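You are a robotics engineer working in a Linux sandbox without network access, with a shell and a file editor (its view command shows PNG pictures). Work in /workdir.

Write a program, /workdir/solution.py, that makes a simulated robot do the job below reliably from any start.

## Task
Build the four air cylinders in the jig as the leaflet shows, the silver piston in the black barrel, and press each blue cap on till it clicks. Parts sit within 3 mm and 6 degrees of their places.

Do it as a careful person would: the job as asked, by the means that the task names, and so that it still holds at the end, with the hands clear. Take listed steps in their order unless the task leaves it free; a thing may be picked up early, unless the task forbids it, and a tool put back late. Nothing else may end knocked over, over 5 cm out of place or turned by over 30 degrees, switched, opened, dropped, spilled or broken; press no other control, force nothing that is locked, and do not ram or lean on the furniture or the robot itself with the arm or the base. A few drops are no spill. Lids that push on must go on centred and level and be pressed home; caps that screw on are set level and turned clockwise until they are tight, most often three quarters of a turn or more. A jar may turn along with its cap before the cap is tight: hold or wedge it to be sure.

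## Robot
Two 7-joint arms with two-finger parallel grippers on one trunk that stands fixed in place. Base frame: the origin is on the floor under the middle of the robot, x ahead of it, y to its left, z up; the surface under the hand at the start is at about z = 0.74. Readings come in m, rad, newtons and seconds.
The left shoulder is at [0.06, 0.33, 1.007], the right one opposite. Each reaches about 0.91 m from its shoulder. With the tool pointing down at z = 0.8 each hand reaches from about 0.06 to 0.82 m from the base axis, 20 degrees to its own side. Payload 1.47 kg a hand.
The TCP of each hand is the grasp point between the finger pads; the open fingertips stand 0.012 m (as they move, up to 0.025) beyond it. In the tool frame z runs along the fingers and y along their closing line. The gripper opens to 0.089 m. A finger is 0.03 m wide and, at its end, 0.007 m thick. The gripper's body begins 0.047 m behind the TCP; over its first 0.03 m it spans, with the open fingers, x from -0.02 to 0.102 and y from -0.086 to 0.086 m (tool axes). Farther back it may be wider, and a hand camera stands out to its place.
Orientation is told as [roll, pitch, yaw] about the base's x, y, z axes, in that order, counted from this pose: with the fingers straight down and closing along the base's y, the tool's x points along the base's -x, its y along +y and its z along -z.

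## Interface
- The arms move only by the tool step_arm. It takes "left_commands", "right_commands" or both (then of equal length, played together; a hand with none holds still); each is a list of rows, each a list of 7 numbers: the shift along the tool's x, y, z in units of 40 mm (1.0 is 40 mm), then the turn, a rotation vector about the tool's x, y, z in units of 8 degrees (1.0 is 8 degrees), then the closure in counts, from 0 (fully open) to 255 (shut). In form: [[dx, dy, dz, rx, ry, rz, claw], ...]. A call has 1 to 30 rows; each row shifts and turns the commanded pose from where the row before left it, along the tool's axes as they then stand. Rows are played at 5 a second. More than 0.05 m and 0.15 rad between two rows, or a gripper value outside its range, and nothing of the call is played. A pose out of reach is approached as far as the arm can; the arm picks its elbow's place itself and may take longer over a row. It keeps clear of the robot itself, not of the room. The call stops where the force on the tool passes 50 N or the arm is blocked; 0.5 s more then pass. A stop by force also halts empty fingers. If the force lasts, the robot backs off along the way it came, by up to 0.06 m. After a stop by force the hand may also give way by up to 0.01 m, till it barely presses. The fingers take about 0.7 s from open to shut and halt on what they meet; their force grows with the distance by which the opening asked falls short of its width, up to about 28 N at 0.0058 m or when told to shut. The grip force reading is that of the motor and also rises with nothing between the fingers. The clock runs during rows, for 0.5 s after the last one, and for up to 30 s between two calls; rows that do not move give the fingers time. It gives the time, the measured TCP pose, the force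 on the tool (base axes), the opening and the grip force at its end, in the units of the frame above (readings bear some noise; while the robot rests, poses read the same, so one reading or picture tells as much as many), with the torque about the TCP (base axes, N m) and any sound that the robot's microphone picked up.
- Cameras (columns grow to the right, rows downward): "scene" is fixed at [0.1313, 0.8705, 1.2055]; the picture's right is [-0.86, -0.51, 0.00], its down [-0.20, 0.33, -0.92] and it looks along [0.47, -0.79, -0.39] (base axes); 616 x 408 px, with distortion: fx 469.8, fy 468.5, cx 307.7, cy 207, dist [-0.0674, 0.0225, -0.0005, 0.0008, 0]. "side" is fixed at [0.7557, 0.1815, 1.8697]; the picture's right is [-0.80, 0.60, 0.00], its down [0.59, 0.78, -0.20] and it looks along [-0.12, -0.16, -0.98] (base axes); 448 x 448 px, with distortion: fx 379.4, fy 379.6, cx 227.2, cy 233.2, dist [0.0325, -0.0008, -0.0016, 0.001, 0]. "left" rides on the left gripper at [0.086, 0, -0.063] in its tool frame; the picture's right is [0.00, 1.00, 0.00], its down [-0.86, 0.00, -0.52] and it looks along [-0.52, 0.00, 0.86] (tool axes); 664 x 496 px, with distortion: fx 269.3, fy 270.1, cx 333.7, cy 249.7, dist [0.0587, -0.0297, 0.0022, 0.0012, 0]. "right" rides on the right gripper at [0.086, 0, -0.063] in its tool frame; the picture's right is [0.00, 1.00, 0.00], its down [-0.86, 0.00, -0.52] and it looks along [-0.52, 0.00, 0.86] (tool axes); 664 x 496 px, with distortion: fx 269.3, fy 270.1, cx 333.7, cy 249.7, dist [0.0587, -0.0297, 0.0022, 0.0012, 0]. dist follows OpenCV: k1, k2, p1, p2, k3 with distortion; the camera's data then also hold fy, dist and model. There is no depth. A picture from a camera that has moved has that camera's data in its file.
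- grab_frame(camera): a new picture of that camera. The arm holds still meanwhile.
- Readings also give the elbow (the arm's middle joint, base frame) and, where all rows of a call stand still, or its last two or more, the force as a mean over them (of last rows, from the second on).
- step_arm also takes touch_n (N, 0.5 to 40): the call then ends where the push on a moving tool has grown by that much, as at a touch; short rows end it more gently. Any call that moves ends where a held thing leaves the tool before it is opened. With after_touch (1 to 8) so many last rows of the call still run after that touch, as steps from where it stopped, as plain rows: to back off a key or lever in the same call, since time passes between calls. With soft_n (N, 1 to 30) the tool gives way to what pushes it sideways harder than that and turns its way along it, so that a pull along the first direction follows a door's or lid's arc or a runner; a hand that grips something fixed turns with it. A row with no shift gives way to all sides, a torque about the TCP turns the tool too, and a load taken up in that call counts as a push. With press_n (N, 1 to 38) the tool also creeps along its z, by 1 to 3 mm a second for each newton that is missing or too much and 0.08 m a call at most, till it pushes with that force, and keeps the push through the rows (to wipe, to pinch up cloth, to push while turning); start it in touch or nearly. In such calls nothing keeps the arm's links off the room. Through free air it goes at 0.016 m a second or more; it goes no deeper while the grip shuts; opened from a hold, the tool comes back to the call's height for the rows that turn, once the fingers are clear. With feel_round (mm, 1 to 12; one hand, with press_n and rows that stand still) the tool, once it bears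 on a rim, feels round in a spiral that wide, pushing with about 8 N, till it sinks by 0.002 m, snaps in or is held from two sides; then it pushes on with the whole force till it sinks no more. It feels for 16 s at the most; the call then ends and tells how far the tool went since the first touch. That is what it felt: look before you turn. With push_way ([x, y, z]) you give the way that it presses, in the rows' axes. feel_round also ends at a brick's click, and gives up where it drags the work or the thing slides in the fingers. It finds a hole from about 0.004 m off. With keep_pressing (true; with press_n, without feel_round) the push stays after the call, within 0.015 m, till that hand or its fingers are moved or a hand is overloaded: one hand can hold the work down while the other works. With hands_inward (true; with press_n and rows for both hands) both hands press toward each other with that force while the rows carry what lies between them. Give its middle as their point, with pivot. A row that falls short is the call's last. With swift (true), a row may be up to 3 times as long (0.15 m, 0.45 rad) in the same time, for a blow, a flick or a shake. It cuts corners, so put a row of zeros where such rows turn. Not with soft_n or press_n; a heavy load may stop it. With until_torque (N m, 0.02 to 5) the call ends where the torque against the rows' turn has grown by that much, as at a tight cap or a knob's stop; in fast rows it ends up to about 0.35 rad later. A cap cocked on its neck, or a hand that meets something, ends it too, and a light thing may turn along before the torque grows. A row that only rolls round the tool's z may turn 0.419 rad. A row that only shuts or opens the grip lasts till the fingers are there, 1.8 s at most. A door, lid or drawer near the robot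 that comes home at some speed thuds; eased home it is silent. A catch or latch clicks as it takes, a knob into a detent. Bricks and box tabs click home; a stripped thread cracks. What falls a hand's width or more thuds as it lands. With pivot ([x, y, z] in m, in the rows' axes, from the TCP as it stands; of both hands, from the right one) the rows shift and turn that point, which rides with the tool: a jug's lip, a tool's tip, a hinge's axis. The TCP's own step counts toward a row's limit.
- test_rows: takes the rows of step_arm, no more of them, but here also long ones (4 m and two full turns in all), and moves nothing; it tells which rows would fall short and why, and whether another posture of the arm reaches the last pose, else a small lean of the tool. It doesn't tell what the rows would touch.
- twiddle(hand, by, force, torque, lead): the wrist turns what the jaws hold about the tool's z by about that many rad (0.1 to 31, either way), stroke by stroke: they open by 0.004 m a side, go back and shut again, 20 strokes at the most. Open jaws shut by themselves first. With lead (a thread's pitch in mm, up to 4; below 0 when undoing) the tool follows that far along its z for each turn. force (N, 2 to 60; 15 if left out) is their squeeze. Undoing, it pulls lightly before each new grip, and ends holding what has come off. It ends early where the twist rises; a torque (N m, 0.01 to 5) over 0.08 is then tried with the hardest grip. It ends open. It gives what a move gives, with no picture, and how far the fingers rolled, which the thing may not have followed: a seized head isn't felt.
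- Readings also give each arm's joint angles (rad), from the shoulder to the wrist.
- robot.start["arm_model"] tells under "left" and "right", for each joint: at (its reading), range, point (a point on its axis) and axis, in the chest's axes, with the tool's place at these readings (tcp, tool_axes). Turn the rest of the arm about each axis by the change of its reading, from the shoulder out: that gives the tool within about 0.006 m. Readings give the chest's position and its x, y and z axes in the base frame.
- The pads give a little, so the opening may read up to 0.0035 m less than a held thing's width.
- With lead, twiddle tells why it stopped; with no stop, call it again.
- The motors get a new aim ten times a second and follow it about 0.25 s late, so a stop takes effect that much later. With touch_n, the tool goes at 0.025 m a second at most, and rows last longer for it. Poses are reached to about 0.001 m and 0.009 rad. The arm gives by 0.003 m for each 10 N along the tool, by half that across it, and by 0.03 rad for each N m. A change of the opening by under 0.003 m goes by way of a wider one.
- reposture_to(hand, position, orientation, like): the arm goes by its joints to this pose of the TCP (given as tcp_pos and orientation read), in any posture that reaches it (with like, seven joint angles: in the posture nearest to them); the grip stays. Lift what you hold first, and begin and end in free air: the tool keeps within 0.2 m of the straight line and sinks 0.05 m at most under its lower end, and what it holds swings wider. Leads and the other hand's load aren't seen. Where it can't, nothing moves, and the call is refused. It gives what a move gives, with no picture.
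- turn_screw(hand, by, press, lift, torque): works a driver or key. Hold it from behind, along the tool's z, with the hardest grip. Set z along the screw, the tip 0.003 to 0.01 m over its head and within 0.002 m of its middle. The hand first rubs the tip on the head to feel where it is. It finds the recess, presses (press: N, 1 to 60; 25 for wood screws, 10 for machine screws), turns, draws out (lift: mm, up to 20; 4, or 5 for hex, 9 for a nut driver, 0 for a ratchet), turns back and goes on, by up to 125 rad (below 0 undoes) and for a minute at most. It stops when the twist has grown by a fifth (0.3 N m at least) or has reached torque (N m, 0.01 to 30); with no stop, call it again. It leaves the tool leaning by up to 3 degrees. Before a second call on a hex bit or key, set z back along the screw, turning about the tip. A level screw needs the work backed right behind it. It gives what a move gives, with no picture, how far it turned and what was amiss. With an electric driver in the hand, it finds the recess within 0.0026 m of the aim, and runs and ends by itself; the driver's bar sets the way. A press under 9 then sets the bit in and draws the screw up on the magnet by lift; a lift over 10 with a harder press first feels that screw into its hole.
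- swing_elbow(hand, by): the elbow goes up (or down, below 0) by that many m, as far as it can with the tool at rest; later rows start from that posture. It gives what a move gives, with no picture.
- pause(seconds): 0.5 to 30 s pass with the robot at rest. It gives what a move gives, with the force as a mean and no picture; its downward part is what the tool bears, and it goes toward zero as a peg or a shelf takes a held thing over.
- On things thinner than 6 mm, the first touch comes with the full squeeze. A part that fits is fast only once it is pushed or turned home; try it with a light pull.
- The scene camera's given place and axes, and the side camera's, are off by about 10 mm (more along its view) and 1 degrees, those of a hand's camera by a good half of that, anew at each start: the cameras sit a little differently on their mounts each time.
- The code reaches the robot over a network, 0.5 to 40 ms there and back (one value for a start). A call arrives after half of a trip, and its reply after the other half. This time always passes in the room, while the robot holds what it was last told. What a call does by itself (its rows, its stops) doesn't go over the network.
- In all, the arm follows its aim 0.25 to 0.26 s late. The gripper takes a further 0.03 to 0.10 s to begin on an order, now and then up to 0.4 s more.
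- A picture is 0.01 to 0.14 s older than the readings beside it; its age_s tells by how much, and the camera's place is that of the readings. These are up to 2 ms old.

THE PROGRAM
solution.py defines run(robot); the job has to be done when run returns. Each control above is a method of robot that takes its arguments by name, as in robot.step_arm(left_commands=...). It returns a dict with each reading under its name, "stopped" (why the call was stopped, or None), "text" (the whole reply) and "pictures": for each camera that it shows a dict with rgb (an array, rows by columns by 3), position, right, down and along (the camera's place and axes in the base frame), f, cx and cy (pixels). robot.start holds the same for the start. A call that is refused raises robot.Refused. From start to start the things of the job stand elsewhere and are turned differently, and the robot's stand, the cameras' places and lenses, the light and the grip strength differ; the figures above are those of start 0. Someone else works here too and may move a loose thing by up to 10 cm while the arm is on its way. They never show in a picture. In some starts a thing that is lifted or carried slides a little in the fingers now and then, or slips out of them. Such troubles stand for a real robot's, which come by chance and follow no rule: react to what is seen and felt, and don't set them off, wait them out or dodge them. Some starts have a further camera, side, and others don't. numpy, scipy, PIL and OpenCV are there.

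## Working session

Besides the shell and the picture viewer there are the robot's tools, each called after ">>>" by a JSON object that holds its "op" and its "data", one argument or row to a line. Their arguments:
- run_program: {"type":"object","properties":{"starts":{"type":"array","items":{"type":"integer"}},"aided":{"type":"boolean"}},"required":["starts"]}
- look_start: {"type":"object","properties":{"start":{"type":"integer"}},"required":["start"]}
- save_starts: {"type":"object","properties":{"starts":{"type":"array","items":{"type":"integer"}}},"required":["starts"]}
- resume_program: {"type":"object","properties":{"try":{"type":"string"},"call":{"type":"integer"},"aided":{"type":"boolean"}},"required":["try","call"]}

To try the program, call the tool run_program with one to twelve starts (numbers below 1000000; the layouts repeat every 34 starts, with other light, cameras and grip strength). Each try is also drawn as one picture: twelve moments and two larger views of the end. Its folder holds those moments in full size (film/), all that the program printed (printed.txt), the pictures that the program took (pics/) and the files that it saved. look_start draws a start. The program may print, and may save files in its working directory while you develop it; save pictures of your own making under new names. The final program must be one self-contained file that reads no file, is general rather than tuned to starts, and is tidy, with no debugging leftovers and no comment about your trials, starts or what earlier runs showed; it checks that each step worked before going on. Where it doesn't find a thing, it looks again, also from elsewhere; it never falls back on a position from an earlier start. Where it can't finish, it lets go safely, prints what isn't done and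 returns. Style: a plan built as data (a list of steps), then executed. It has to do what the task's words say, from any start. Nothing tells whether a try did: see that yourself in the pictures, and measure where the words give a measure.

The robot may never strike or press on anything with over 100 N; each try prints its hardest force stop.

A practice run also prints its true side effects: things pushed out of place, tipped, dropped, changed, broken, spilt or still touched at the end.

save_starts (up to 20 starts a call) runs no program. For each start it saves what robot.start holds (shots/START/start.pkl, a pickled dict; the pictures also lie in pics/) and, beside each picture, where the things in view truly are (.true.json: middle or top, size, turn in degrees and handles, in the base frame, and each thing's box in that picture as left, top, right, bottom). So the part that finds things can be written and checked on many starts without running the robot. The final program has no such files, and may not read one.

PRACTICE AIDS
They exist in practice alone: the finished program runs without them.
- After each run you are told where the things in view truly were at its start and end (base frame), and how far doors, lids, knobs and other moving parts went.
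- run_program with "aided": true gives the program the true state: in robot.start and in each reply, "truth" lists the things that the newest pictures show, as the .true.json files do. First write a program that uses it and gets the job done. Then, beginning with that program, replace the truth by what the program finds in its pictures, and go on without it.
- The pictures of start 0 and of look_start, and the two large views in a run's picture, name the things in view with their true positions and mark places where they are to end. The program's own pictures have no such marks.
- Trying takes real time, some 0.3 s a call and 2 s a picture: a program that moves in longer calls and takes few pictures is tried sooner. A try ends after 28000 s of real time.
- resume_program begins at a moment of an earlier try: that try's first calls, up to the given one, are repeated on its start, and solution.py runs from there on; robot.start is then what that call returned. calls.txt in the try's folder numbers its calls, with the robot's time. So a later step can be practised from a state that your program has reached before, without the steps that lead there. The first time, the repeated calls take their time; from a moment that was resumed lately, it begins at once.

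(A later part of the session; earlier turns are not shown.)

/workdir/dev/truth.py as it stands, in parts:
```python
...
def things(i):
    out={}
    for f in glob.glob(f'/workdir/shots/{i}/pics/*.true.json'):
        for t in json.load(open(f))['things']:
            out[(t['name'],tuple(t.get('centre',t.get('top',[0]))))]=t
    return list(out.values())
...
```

View /tmp/a.png

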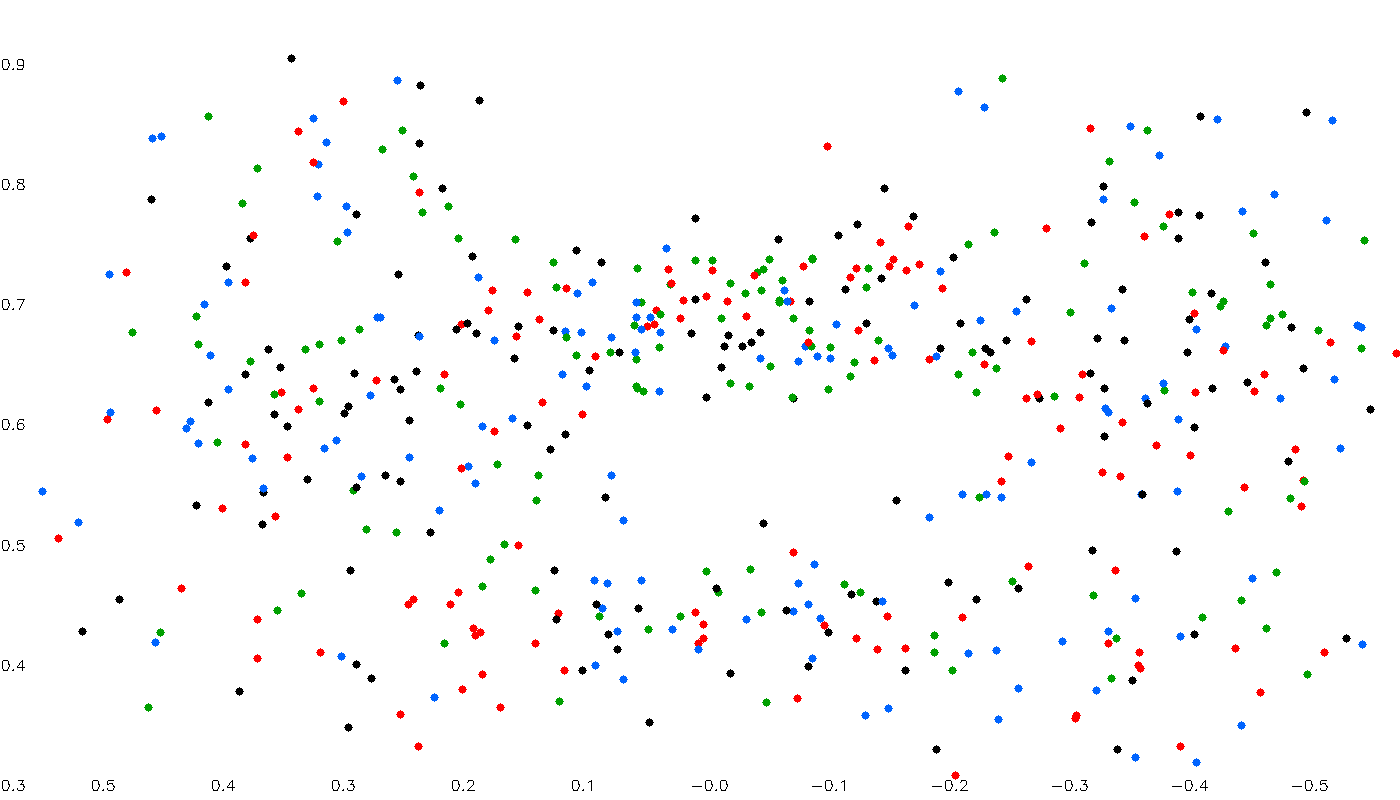

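```bash
cd /workdir; python3 - <<'E'
import sys; sys.path.insert(0,'dev')
from truth import *
for i in (21,26,27,31):
    for t in things(i):
        if t['tilt']: print(i,t)
S=set()
for i in range(34):
    for t in things(i): S.add((t['name'],tuple(t['size'])))
print(S)
import cv2
for n,(a,b) in enumerate([(0,12),(12,24),(24,34)]):
    ims=[cv2.resize(cv2.imread(f'shots/{i}/pics/000_left.png'),(498,372)) for i in range(a,b)]
    while len(ims)<12: ims.append(ims[0]*0)
    cv2.imwrite(f'/tmp/l{n}.png',np.vstack([np.hstack(ims[r*4:r*4+4]) for r in range(3)]))
for i in range(34):
    s=pickle.load(open(f'/workdir/shots/{i}/start.pkl','rb'))
    print(i,[(c,p['f'],p['cx'],p['dist'][0],p['rgb'].shape[:2]) for c,p in s['pictures'].items()][:3], s['pictures']['scene']['position']) if i<8 else None
E
```

```text
21 {'name': 'end cap', 'centre': [0.585, 0.313, 0.749], 'size': [0.04, 0.04, 0.013], 'yaw': 5.0, 'tilt': 11, 'foot_top_z': [0.738, 0.761], 'box': [398, 255, 425, 277]}
26 {'name': 'end cap', 'centre': [0.546, -0.219, 0.749], 'size': [0.04, 0.04, 0.013], 'yaw': -67.0, 'tilt': 9, 'foot_top_z': [0.738, 0.759], 'box': [19, 241, 56, 271]}
27 {'name': 'return spring', 'centre': [0.571, 0.169, 0.752], 'size': [0.017, 0.016, 0.019], 'yaw': -88.0, 'tilt': 18, 'foot_top_z': [0.74, 0.764], 'box': [186, 162, 204, 180]}
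31 {'name': 'cylinder barrel', 'centre': [0.599, 0.171, 0.76], 'size': [0.04, 0.04, 0.035], 'yaw': 168.0, 'tilt': 8, 'foot_top_z': [0.739, 0.781], 'box': [332, 256, 361, 289]}
{('end cap', (0.04, 0.04, 0.013)), ('return spring', (0.017, 0.016, 0.019)), ('cylinder barrel', (0.04, 0.04, 0.035)), ('piston rod', (0.029, 0.029, 0.048)), ('piston rod', (0.023, 0.023, 0.048))}
0 [('scene', 469.8, 307.7, np.float64(-0.0674), (408, 616)), ('right', 269.3, 333.7, np.float64(0.0587), (496, 664)), ('left', 269.3, 333.7, np.float64(0.0587), (496, 664))] [0.1313 0.8705 1.2055]
1 [('scene', 511.3, 307.7, np.float64(-0.0674), (408, 616)), ('right', 269.3, 333.7, np.float64(0.0587), (496, 664)), ('left', 269.3, 333.7, np.float64(0.0587), (496, 664))] [0.1031 0.6222 1.0822]
2 [('scene', 478.0, 307.7, np.float64(-0.0674), (408, 616)), ('right', 269.3, 333.7, np.float64(0.0587), (496, 664)), ('left', 269.3, 333.7, np.float64(0.0587), (496, 664))] [0.2767 0.8216 1.2416]
3 [('scene', 508.3, 307.7, np.float64(-0.0674), (408, 616)), ('right', 269.3, 333.7, np.float64(0.0587), (496, 664)), ('left', 269.3, 333.7, np.float64(0.0587), (496, 664))] [0.0892 0.8288 1.1042]
4 [('scene', 499.7, 307.7, np.float64(-0.0674), (408, 616)), ('right', 269.3, 333.7, np.float64(0.0587), (496, 664)), ('left', 269.3, 333.7, np.float64(0.0587), (496, 664))] [0.2479 0.8311 1.2178]
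5 [('scene', 496.3, 307.7, np.float64(-0.0674), (408, 616)), ('right', 269.3, 333.7, np.float64(0.0587), (496, 664)), ('left', 269.3, 333.7, np.float64(0.0587), (496, 664))] [0.0854 0.7365 1.2634]
6 [('scene', 505.5, 307.7, np.float64(-0.0674), (408, 616)), ('right', 269.3, 333.7, np.float64(0.0587), (496, 664)), ('left', 269.3, 333.7, np.float64(0.0587), (496, 664))] [0.1107 0.7001 1.1858]
7 [('scene', 448.7, 307.7, np.float64(-0.0674), (408, 616)), ('right', 269.3, 333.7, np.float64(0.0587), (496, 664)), ('left', 269.3, 333.7, np.float64(0.0587), (496, 664))] [0.0709 0.808  1.2731]
```

View /tmp/l1.png

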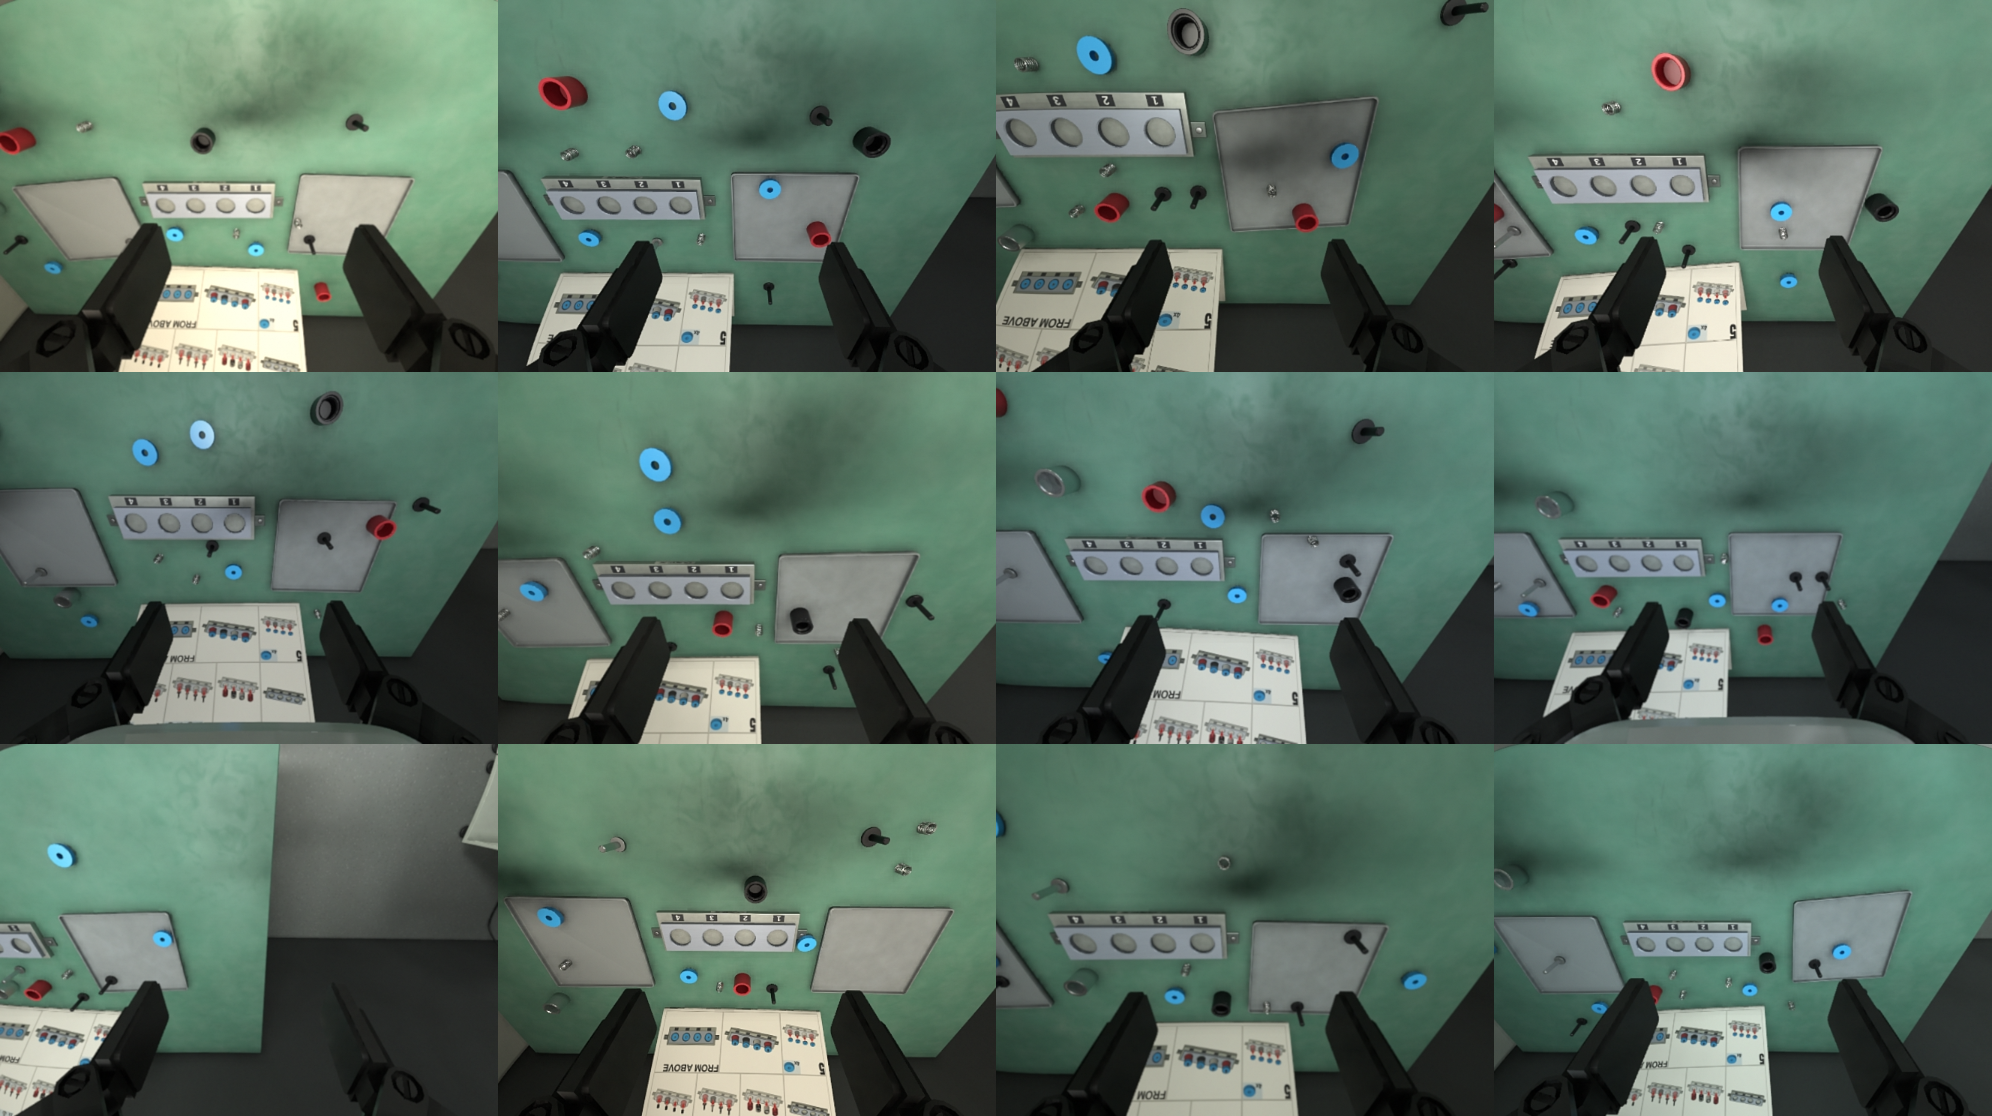

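```bash
cd /workdir; cat > dev/base.py <<'E'
import numpy as np, cv2, time, pickle
from scipy.spatial.transform import Rotation as Rot
R0=np.diag([-1.,1,-1])
def ori(roll=0,pitch=0,yaw=0): return Rot.from_euler('xyz',[roll,pitch,yaw]).as_matrix()@R0
class Bot:
    def __init__(s,robot):
        s.r=robot; s.last=robot.start; s.claw={'left':0,'right':0}; s.log=[]
    def pose(s,h):
        return np.array(s.last[h+'_tcp_pos']),ori(*s.last[h+'_orientation'])
    def rows(s,h,p,R,claw=None,step=.04,turn=.12,frm=None):
        p0,Ra=frm or s.pose(h)
        if claw is not None: s.claw[h]=claw
        rv=Rot.from_matrix(Ra.T@R).as_rotvec(); d=np.array(p)-p0
        n=max(1,int(np.ceil(max(np.linalg.norm(d)/step,np.linalg.norm(rv)/turn))))
        out=[];Rc=Ra
        for i in range(n):
            out.append([*(Rc.T@d/n/.04),*(np.degrees(rv/n)/8),s.claw[h]]); Rc=Rc@Rot.from_rotvec(rv/n).as_matrix()
        return [[float(x) for x in r] for r in out]
    def move(s,h,p,R,claw=None,step=.04,**kw):
        rows=s.rows(h,p,R,claw,step)
        for i in range(0,len(rows),30):
            s.last=s.r.step_arm(**{h+'_commands':rows[i:i+30]},**kw)
        q,Q=s.pose(h)
        print('move',h,np.round(p,4),'err',np.round((q-p)*1000,1),np.round(Rot.from_matrix(Q@R.T).as_rotvec()*1000,1),s.last['stopped'],s.last['clock'],s.last[h+'_ft_force'],s.last[h+'_width'],s.last[h+'_gripper_force'])
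        return s.last
    def grip(s,h,c):
        s.claw[h]=c
        s.last=s.r.step_arm(**{h+'_commands':[[0,0,0,0,0,0,c]]})
        print('grip',h,c,s.last[h+'_width'],s.last[h+'_gripper_force'],s.last['stopped'],s.last['clock'],s.last[h+'_tcp_pos'],s.last[h+'_ft_force'])
    def snap(s,c,tag=''):
        r=s.r.grab_frame(camera=c); r=dict(r); r['tag']=tag; r['cam']=c
        s.log.append(r); return r
    def save(s):
        pickle.dump(s.log,open('log.pkl','wb'))
E
cat dev/base.py > solution.py; cat >> solution.py <<'E'
def run(robot):
    b=Bot(robot)
    print([k for k in dir(robot) if not k.startswith('_')])
    print(robot.start.get('truth'))
    r=b.move('left',[.6,.1,.98],ori(0,-.4,0)); print(r['text'],list(r),list(r['pictures']))
    r=b.snap('left'); print(r['text'],list(r),r.get('truth'))
    for y in (.12,-.02):
      for z,x in ((.97,.8),(.88,.76)):
        b.move('left',[x,y,z],ori(0,-.45,0)); b.snap('left')
    b.move('left',[.58,.06,.88],ori()); b.snap('left')
    b.move('left',[.58,.06,.82],ori()); b.snap('left')
    for c in (50,100,150,200,230,255,0):
        b.grip('left',c); 
        if c in (100,255): b.snap('left')
    b.move('left',[.58,.06,.88],ori())
    for p in ([.41,.369],[.646,.213],[.647,.288],[.657,.375],[.727,.185]):
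        b.move('left',[*p,.84],ori()); b.snap('left')
    b.move('left',[.48,.369,.84],ori()); b.snap('left')
    t=robot.test_rows(left_commands=b.rows('left',[.91,.34,.79],ori(),step=.1)); print({k:v for k,v in t.items() if k!='pictures'})
    for p in ([.483,-.346],[.55,-.346],[.676,-.331]):
        b.move('right',[*p,.84],ori()); b.snap('right')
    b.save()
E
```

```text
(no output)
```

>>> {"op": "run_program", "data": {
  "starts": [0],
  "aided": true
}}

```text
start 0: the program ran to its end; ended at 38 s after 43 calls; force stops 0; side effects: none; picture: runs/003_start0/film.png
truly, at the start (base frame, m): cylinder barrel middle [0.646, 0.213, 0.757], turned 160.0 degrees; piston rod middle [0.76, -0.399, 0.764], turned 71.0 degrees; return spring middle [0.505, 0.163, 0.75], turned 160.0 degrees; cylinder barrel middle [0.483, -0.346, 0.757], turned 128.0 degrees; piston rod middle [0.792, 0.457, 0.764], turned -39.0 degrees; return spring middle [0.415, -0.195, 0.75], turned 16.0 degrees; cylinder barrel middle [0.41, 0.369, 0.757], turned 37.0 degrees; piston rod middle [0.676, -0.331, 0.768], turned -82.0 degrees; return spring middle [0.657, 0.375, 0.754], turned 155.0 degrees; cylinder barrel middle [0.697, -0.412, 0.757], turned 105.0 degrees; piston rod middle [0.647, 0.288, 0.768], turned -46.0 degrees; return spring middle [0.373, -0.055, 0.75], turned -144.0 degrees; end cap middle [0.821, 0.318, 0.746], turned -164.0 degrees; end cap middle [0.681, 0.033, 0.746], turned -142.0 degrees; end cap middle [0.727, 0.185, 0.746], turned -160.0 degrees; end cap middle [0.472, -0.082, 0.746], turned -155.0 degrees
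truly, at the end (base frame, m): cylinder barrel middle [0.646, 0.213, 0.757], turned 160.0 degrees; piston rod middle [0.76, -0.399, 0.764], turned 71.0 degrees; return spring middle [0.505, 0.163, 0.75], turned 160.0 degrees; cylinder barrel middle [0.483, -0.346, 0.757], turned 128.0 degrees; piston rod middle [0.792, 0.457, 0.764], turned -39.0 degrees; return spring middle [0.415, -0.195, 0.75], turned 16.0 degrees; cylinder barrel middle [0.41, 0.369, 0.757], turned 37.0 degrees; piston rod middle [0.676, -0.331, 0.768], turned -82.0 degrees; return spring middle [0.657, 0.375, 0.754], turned 155.0 degrees; cylinder barrel middle [0.697, -0.412, 0.757], turned 105.0 degrees; piston rod middle [0.647, 0.288, 0.768], turned -46.0 degrees; return spring middle [0.373, -0.055, 0.75], turned -144.0 degrees; end cap middle [0.821, 0.318, 0.746], turned -164.0 degrees; end cap middle [0.681, 0.033, 0.746], turned -142.0 degrees; end cap middle [0.727, 0.185, 0.746], turned -160.0 degrees; end cap middle [0.472, -0.082, 0.746], turned -155.0 degrees
'tilt': 0, 'foot_top_z': [0.74, 0.775]}, {'name': 'piston rod', 'centre': [0.76, -0.399, 0.764], 'size': [0.029, 0.029, 0.048], 'yaw': 71.0, 'tilt': 0, 'foot_top_z': [0.74, 0.788]}, {'name': 'return spring', 'centre': [0.505, 0.163, 0.75], 'size': [0.017, 0.016, 0.019], 'yaw': 160.0, 'tilt': 0, 'foot_top_z': [0.74, 0.759]}, {'name': 'cylinder barrel', 'centre': [0.483, -0.346, 0.757], 'size': [0.04, 0.04, 0.035], 'yaw': 128.0, 'tilt': 0, 'foot_top_z': [0.74, 0.775]}, {'name': 'piston rod', 'centre': [0.792, 0.457, 0.764], 'size': [0.029, 0.029, 0.048], 'yaw': -39.0, 'tilt': 0, 'foot_top_z': [0.74, 0.788]}, {'name': 'return spring', 'centre': [0.415, -0.195, 0.75], 'size': [0.017, 0.016, 0.019], 'yaw': 16.0, 'tilt': 0, 'foot_top_z':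 [0.74, 0.759]}, {'name': 'cylinder barrel', 'centre': [0.41, 0.369, 0.757], 'size': [0.04, 0.04, 0.035], 'yaw': 37.0, 'tilt': 0, 'foot_top_z': [0.74, 0.775]}, {'name': 'piston rod', 'centre': [0.676, -0.331, 0.768], 'size': [0.023, 0.023, 0.048], 'yaw': -82.0, 'tilt': 0, 'foot_top_z': [0.744, 0.792]}, {'name': 'return spring', 'centre': [0.657, 0.375, 0.754], 'size': [0.017, 0.016, 0.019], 'yaw': 155.0, 'tilt': 0, 'foot_top_z': [0.744, 0.763]}, {'name': 'cylinder barrel', 'centre': [0.697, -0.412, 0.757], 'size': [0.04, 0.04, 0.035], 'yaw': 105.0, 'tilt': 0, 'foot_top_z': [0.74, 0.775]}, {'name': 'piston rod', 'centre': [0.647, 0.288, 0.768], 'size': [0.029, 0.029, 0.048], 'yaw': -46.0, 'tilt': 0, 'foot_top_z': [0.744, 0.792]}, {'name': 'return spring', 'centre': [0.373, -0.055, 0.75], 'size': [0.017, 0.016, 0.019], 'yaw': -144.0, 'tilt': 0, 'foot_top_z': [0.74, 0.759]}, {'name': 'end cap', 'centre': [0.821, 0.318, 0.746], 'size': [0.04, 0.04, 0.013], 'yaw': -164.0, 'tilt': 0, 'foot_top_z': [0.74, 0.753]}, {'name': 'end cap', 'centre': [0.681, 0.033, 0.746], 'size': [0.04, 0.04, 0.013], 'yaw': -142.0, 'tilt': 0, 'foot_top_z': [0.74, 0.753]}, {'name': 'end cap', 'centre': [0.727, 0.185, 0.746], 'size': [0.04, 0.04, 0.013], 'yaw': -160.0, 'tilt': 0, 'foot_top_z': [0.74, 0.753]}, {'name': 'end cap', 'centre': [0.472, -0.082, 0.746], 'size': [0.04, 0.04, 0.013], 'yaw': -155.0, 'tilt': 0, 'foot_top_z': [0.74, 0.753]}]}
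move right [ 0.483 -0.346  0.84 ] err [-0.9 -0.1 -1.7] [2. 2. 2.] None 35.8 [-0.4, -0.3, 0.3] 0.0886 0.1
move right [ 0.55  -0.346  0.84 ] err [-0.2 -1.1  2.1] [ 2.  4. -2.] None 36.8 [0.3, 0.3, 0.8] 0.0886 0.1
move right [ 0.676 -0.331  0.84 ] err [-0.3 -0.6 -1.7] [-3.  0. -2.] None 38.1 [-0.8, -0.6, -0.4] 0.0886 0.0
```

```bash
cd /workdir; ls runs runs/003_start0 runs/003_start0/pics; cut -c1-900 runs/003_start0/printed.txt; head -20 runs/003_start0/calls.txt | cut -c1-300
```

```text
runs:
003_start0

runs/003_start0:
calls.txt
film
film.png
log.pkl
pics
printed.txt
solution.py

runs/003_start0/pics:
000_left.json
000_left.png
000_right.json
000_right.png
000_scene.json
000_scene.png
000_side.json
000_side.png
002_left.json
002_left.png
004_left.json
004_left.png
006_left.json
006_left.png
009_left.json
009_left.png
011_left.json
011_left.png
013_left.json
013_left.png
015_left.json
015_left.png
019_left.json
019_left.png
024_left.json
024_left.png
029_left.json
029_left.png
032_left.json
032_left.png
034_left.json
034_left.png
036_left.json
036_left.png
039_left.json
039_left.png
041_left.json
041_left.png
045_right.json
045_right.png
047_right.json
047_right.png
049_right.json
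049_right.png
['Refused', 'start']
[{'name': 'cylinder barrel', 'centre': [0.646, 0.213, 0.757], 'size': [0.04, 0.04, 0.035], 'yaw': 160.0, 'tilt': 0, 'foot_top_z': [0.74, 0.775]}, {'name': 'piston rod', 'centre': [0.76, -0.399, 0.764], 'size': [0.029, 0.029, 0.048], 'yaw': 71.0, 'tilt': 0, 'foot_top_z': [0.74, 0.788]}, {'name': 'return spring', 'centre': [0.505, 0.163, 0.75], 'size': [0.017, 0.016, 0.019], 'yaw': 160.0, 'tilt': 0, 'foot_top_z': [0.74, 0.759]}, {'name': 'cylinder barrel', 'centre': [0.483, -0.346, 0.757], 'size': [0.04, 0.04, 0.035], 'yaw': 128.0, 'tilt': 0, 'foot_top_z': [0.74, 0.775]}, {'name': 'piston rod', 'centre': [0.792, 0.457, 0.764], 'size': [0.029, 0.029, 0.048], 'yaw': -39.0, 'tilt': 0, 'foot_top_z': [0.74, 0.788]}, {'name': 'return spring', 'centre': [0.415, -0.195, 0.75], 'size': [0.017, 0.016, 0.019], 'yaw': 16.0, 'tilt': 0, 'foot_top_z': [0.74, 0.759]}, {'name': 'cylinder barrel', 'centre':
move left [0.6  0.1  0.98] err [ 1.5 -0.7 -0.2] [ 3.7  6.  -1.5] None 1.4 [0.1, -0.1, 0.7] 0.0889 0.1
clock: 1.4
left_tcp_pos: [0.6015, 0.0993, 0.9798]
left_orientation: [0.004, -0.394, -0.003]
left_ft_force: [0.1, -0.1, 0.7]
left_moment: [0.0, 0.05, 0.02]
left_width: 0.0889
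left_gripper_force: 0.1
left_joint angles: [2.468, -0.442, -1.857, 1.895, -0.817, 0.901, -2.18]
left_elbow: [0.1974, 0.3747, 1.2653]
right_tcp_pos: [0.4319, -0.1664, 1.068]
right_orientation: [0.0, -0.002, 0.0]
right_ft_force: [0.3, -0.6, -0.5]
right_moment: [-0.01, 0.06, -0.02]
right_width: 0.0886
right_gripper_force: 0.2
right_joint angles: [1.477, -0.424, -0.864, 1.998, -0.323, 1.435, -2.436]
right_elbow: [0.091, -0.4229, 1.2884]
left joints allow a turn about the tool's z of: [1.047, -5.411]
chest position: [-0.0, 0.0001, 1.0069]
chest axes: [[1.0, -0.0001, 0.0], [0.0001, 1.0, 0.0], [0.0, 0.0, 1.0]] ['stopped', 'text', 'clock', 'left_tcp_pos', 'left_orientation', 'left_ft_force', 'left_moment', 'left_width', 'left_gripper_force', 'left_joint angles', 'left_elbow', 'right_tcp_pos', 'right_orientation', 'right_ft_force', 'right_moment', 'right_width', 'right_gripper_force', 'right_joint angles', 'right_elbow', "left joints allow a turn about the tool's z of", 'chest position', 'chest axes', 'truth', 'pictures'] []
taken ['stopped', 'text', 'taken', 'truth', 'pictures', 'tag', 'cam'] [{'name': 'cylinder barrel', 'centre': [0.646, 0.213, 0.757], 'size': [0.04, 0.04, 0.035], 'yaw': 160.0, 'tilt': 0, 'foot_top_z': [0.74, 0.775]}, {'name': 'piston rod', 'centre': [0.76, -0.399, 0.764], 'size': [0.029, 0.029, 0.048], 'yaw': 71.0, 'tilt': 0, 'foot_top_z': [0.74, 0.788]}, {'name': 'return spring', 'centre': [0.505, 0.163, 0.75], 'size': [0.017, 0.016, 0.019], 'yaw': 160.0, 'tilt': 0, 'foot_top_z': [0.74, 0.759]}, {'name': 'cylinder barrel', 'centre': [0.483, -0.346, 0.757], 'size': [0.04, 0.04, 0.035], 'yaw': 128.0, 'tilt': 0, 'foot_top_z': [0.74, 0.775]}, {'name': 'piston rod', 'centre': [0.792, 0.457, 0.764], 'size': [0.029, 0.029, 0.048], 'yaw': -39.0, 'tilt': 0, 'foot_top_z':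 [0.74, 0.788]}, {'name': 'return spring', 'centre': [0.415, -0.195, 0.75], 'size': [0.017, 0.016, 0.019], 'yaw': 16.0, 'tilt': 
move left [0.8  0.12 0.97] err [0.2 2.  1.6] [-8.1  1.  -3.9] None 2.9 [0.7, 0.1, 0.8] 0.0889 0.1
move left [0.76 0.12 0.88] err [-2.2  0.2 -0.9] [ 3.6 -7.   3.8] None 4.1 [0.4, 0.1, -0.1] 0.0889 0.0
move left [ 0.8  -0.02  0.97] err [-16.5  63.7 -40. ] [ 0. -2.  2.] None 6.1 [0.1, 0.6, -0.4] 0.0889 0.0
move left [ 0.76 -0.02  0.88] err [20.1 57.  44.4] [ 0. -2.  8.] None 7.7 [0.0, 0.0, -0.2] 0.0889 0.0
move left [0.58 0.06 0.88] err [1.1 2.  0.4] [ -2. -11.  -2.] None 9.4 [0.1, -0.6, -0.7] 0.0889 0.1
move left [0.58 0.06 0.82] err [-0.7  0.  -1.2] [ 2.  7. -4.] None 10.4 [-0.3, 0.9, 0.4] 0.0889 0.0
grip left 50 0.0721 0.1 None 11.4 [0.5793, 0.0601, 0.8187] [0.4, -0.2, 0.2]
grip left 100 0.0543 0.0 None 12.3 [0.5793, 0.0601, 0.8187] [0.5, 0.2, 0.3]
grip left 150 0.0367 0.0 None 13.3 [0.5793, 0.0601, 0.8187] [-0.3, 0.5, -0.2]
grip left 200 0.019 0.0 None 14.2 [0.5793, 0.0601, 0.8187] [-0.2, 0.1, -0.7]
grip left 230 0.008 0.0 None 15.2 [0.5793, 0.0601, 0.8187] [0.6, -0.6, -0.2]
grip left 255 0.0 22.6 None 16.1 [0.5793, 0.0601, 0.8187] [0.1, 0.2, -0.2]
grip left 0 0.0887 0.1 None 17.5 [0.5793, 0.0601, 0.8187] [0.1, -0.8, -0.1]
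move left [0.58 0.06 0.88] err [0.4 0.5 1.1] [-0.  5.  7.] None 18.4 [0.2, -0.1, -0.9] 0.0887 0.1
move left [0.41  0.369 0.84 ] err [ 0.4 -2.3 -0.1] [ 4. -2. -3.] None 21.5 [-0.1, 0.9, 0.5] 0.0887 0.0
move left [0.646 0.213 0.84 ] err [-1.3  1.7  0.7] [-5.  0. -2.] None 24.4 [0.1, 0.2, 0.1] 0.0887 0.1
move left [0.647 0.288 0.84 ] err [ 1.1 -2.2  0.1] [-3. -0.  2.] None 26.2 [-0.6, 0.2, 0.4] 0.0887 0.1
move left [0.657 0.375 0.84 ] err [-0.5 -0.7  0. ] [ 7. -3.  2.] None 28.1 [0.2, -0.6, 0.8] 0.0887 0.0
move left [0.727 0.185 0.84 ] err [ 1.2  2.7 -0.1] [-3. -2.  2.] None 30.6 [-0.4, 0.5, -0.3] 0.0887 0.0
move left [0.48  0.369 0.84 ] err [-0.5 -1.9  1.9] [-0.  5.  2.] None 33.6 [-0.7, -0.2, -0.6] 0.0887 0.0
{'stopped': None, 'text': 'left hand would fall short: row 4, 5 (row 4: the arm is stretched; short by 0.043 m and 0.0 rad; no clear posture reaches the last pose from here)', 'left hand would fall short': 'row 4, 5 (row 4: the arm is stretched; short by 0.043 m and 0.0 rad; no clear posture reaches the last pose from here)', 'truth': [{'name': 'cylinder barrel', 'centre': [0.646, 0.213, 0.757], 'size': [0.04, 0.04, 0.035], 'yaw': 160.0, 'tilt': 0, 'foot_top_z': [0.74, 0.775]}, {'name': 'piston rod', 'centre': [0.76, -0.399, 0.764], 'size': [0.029, 0.029, 0.048], 'yaw': 71.0, 'tilt': 0, 'foot_top_z': [0.74, 0.788]}, {'name': 'return spring', 'centre': [0.505, 0.163, 0.75], 'size': [0.017, 0.016, 0.019], 'yaw': 160.0, 'tilt': 0, 'foot_top_z': [0.74, 0.759]}, {'name': 'cylinder barrel', 'centre': [0.483, -0.346, 0.757], 'size': [0.04, 0.04, 0.035], 'yaw': 128.0, 'tilt': 0, 'foot_top_z': [0
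move right [ 0.483 -0.346  0.84 ] err [-0.9 -0.1 -1.7] [2. 2. 2.] None 35.8 [-0.4, -0.3, 0.3] 0.0886 0.1
move right [ 0.55  -0.346  0.84 ] err [-0.2 -1.1  2.1] [ 2.  4. -2.] None 36.8 [0.3, 0.3, 0.8] 0.0886 0.1
move right [ 0.676 -0.331  0.84 ] err [-0.3 -0.6 -1.7] [-3.  0. -2.] None 38.1 [-0.8, -0.6, -0.4] 0.0886 0.0
1 1.4 s step_arm
2 1.4 s grab_frame
3 2.9 s step_arm
4 3.0 s grab_frame
5 4.1 s step_arm
6 4.1 s grab_frame
7 6.1 s step_arm
8 6.2 s grab_frame
9 7.7 s step_arm
10 7.7 s grab_frame
11 9.4 s step_arm
12 9.5 s grab_frame
13 10.4 s step_arm
14 10.4 s grab_frame
15 11.4 s step_arm
16 12.3 s step_arm
17 12.4 s grab_frame
18 13.3 s step_arm
19 14.2 s step_arm
20 15.2 s step_arm
```

```bash
cd /workdir; python3 - <<'E'
import cv2,numpy as np
d='runs/003_start0/pics/'
a=cv2.imread(d+'004_left.png')[::-1,::-1]; b=cv2.imread(d+'006_left.png')[::-1,::-1]
c=cv2.imread(d+'009_left.png')[::-1,::-1]; e=cv2.imread(d+'011_left.png')[::-1,::-1]
cv2.imwrite('/tmp/a.png',cv2.resize(np.vstack([np.hstack([a,b]),np.hstack([c,e])]),None,fx=1.5,fy=1.5,interpolation=cv2.INTER_CUBIC))
L=[cv2.imread(d+n+'.png') for n in '013_left 015_left 019_left 024_left 029_left 032_left 034_left 036_left 039_left 045_right 047_right 049_right'.split()]
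cv2.imwrite('/tmp/b.png',np.vstack([np.hstack(L[i*3:i*3+3]) for i in range(4)]))
E
```

```text
(no output)
```

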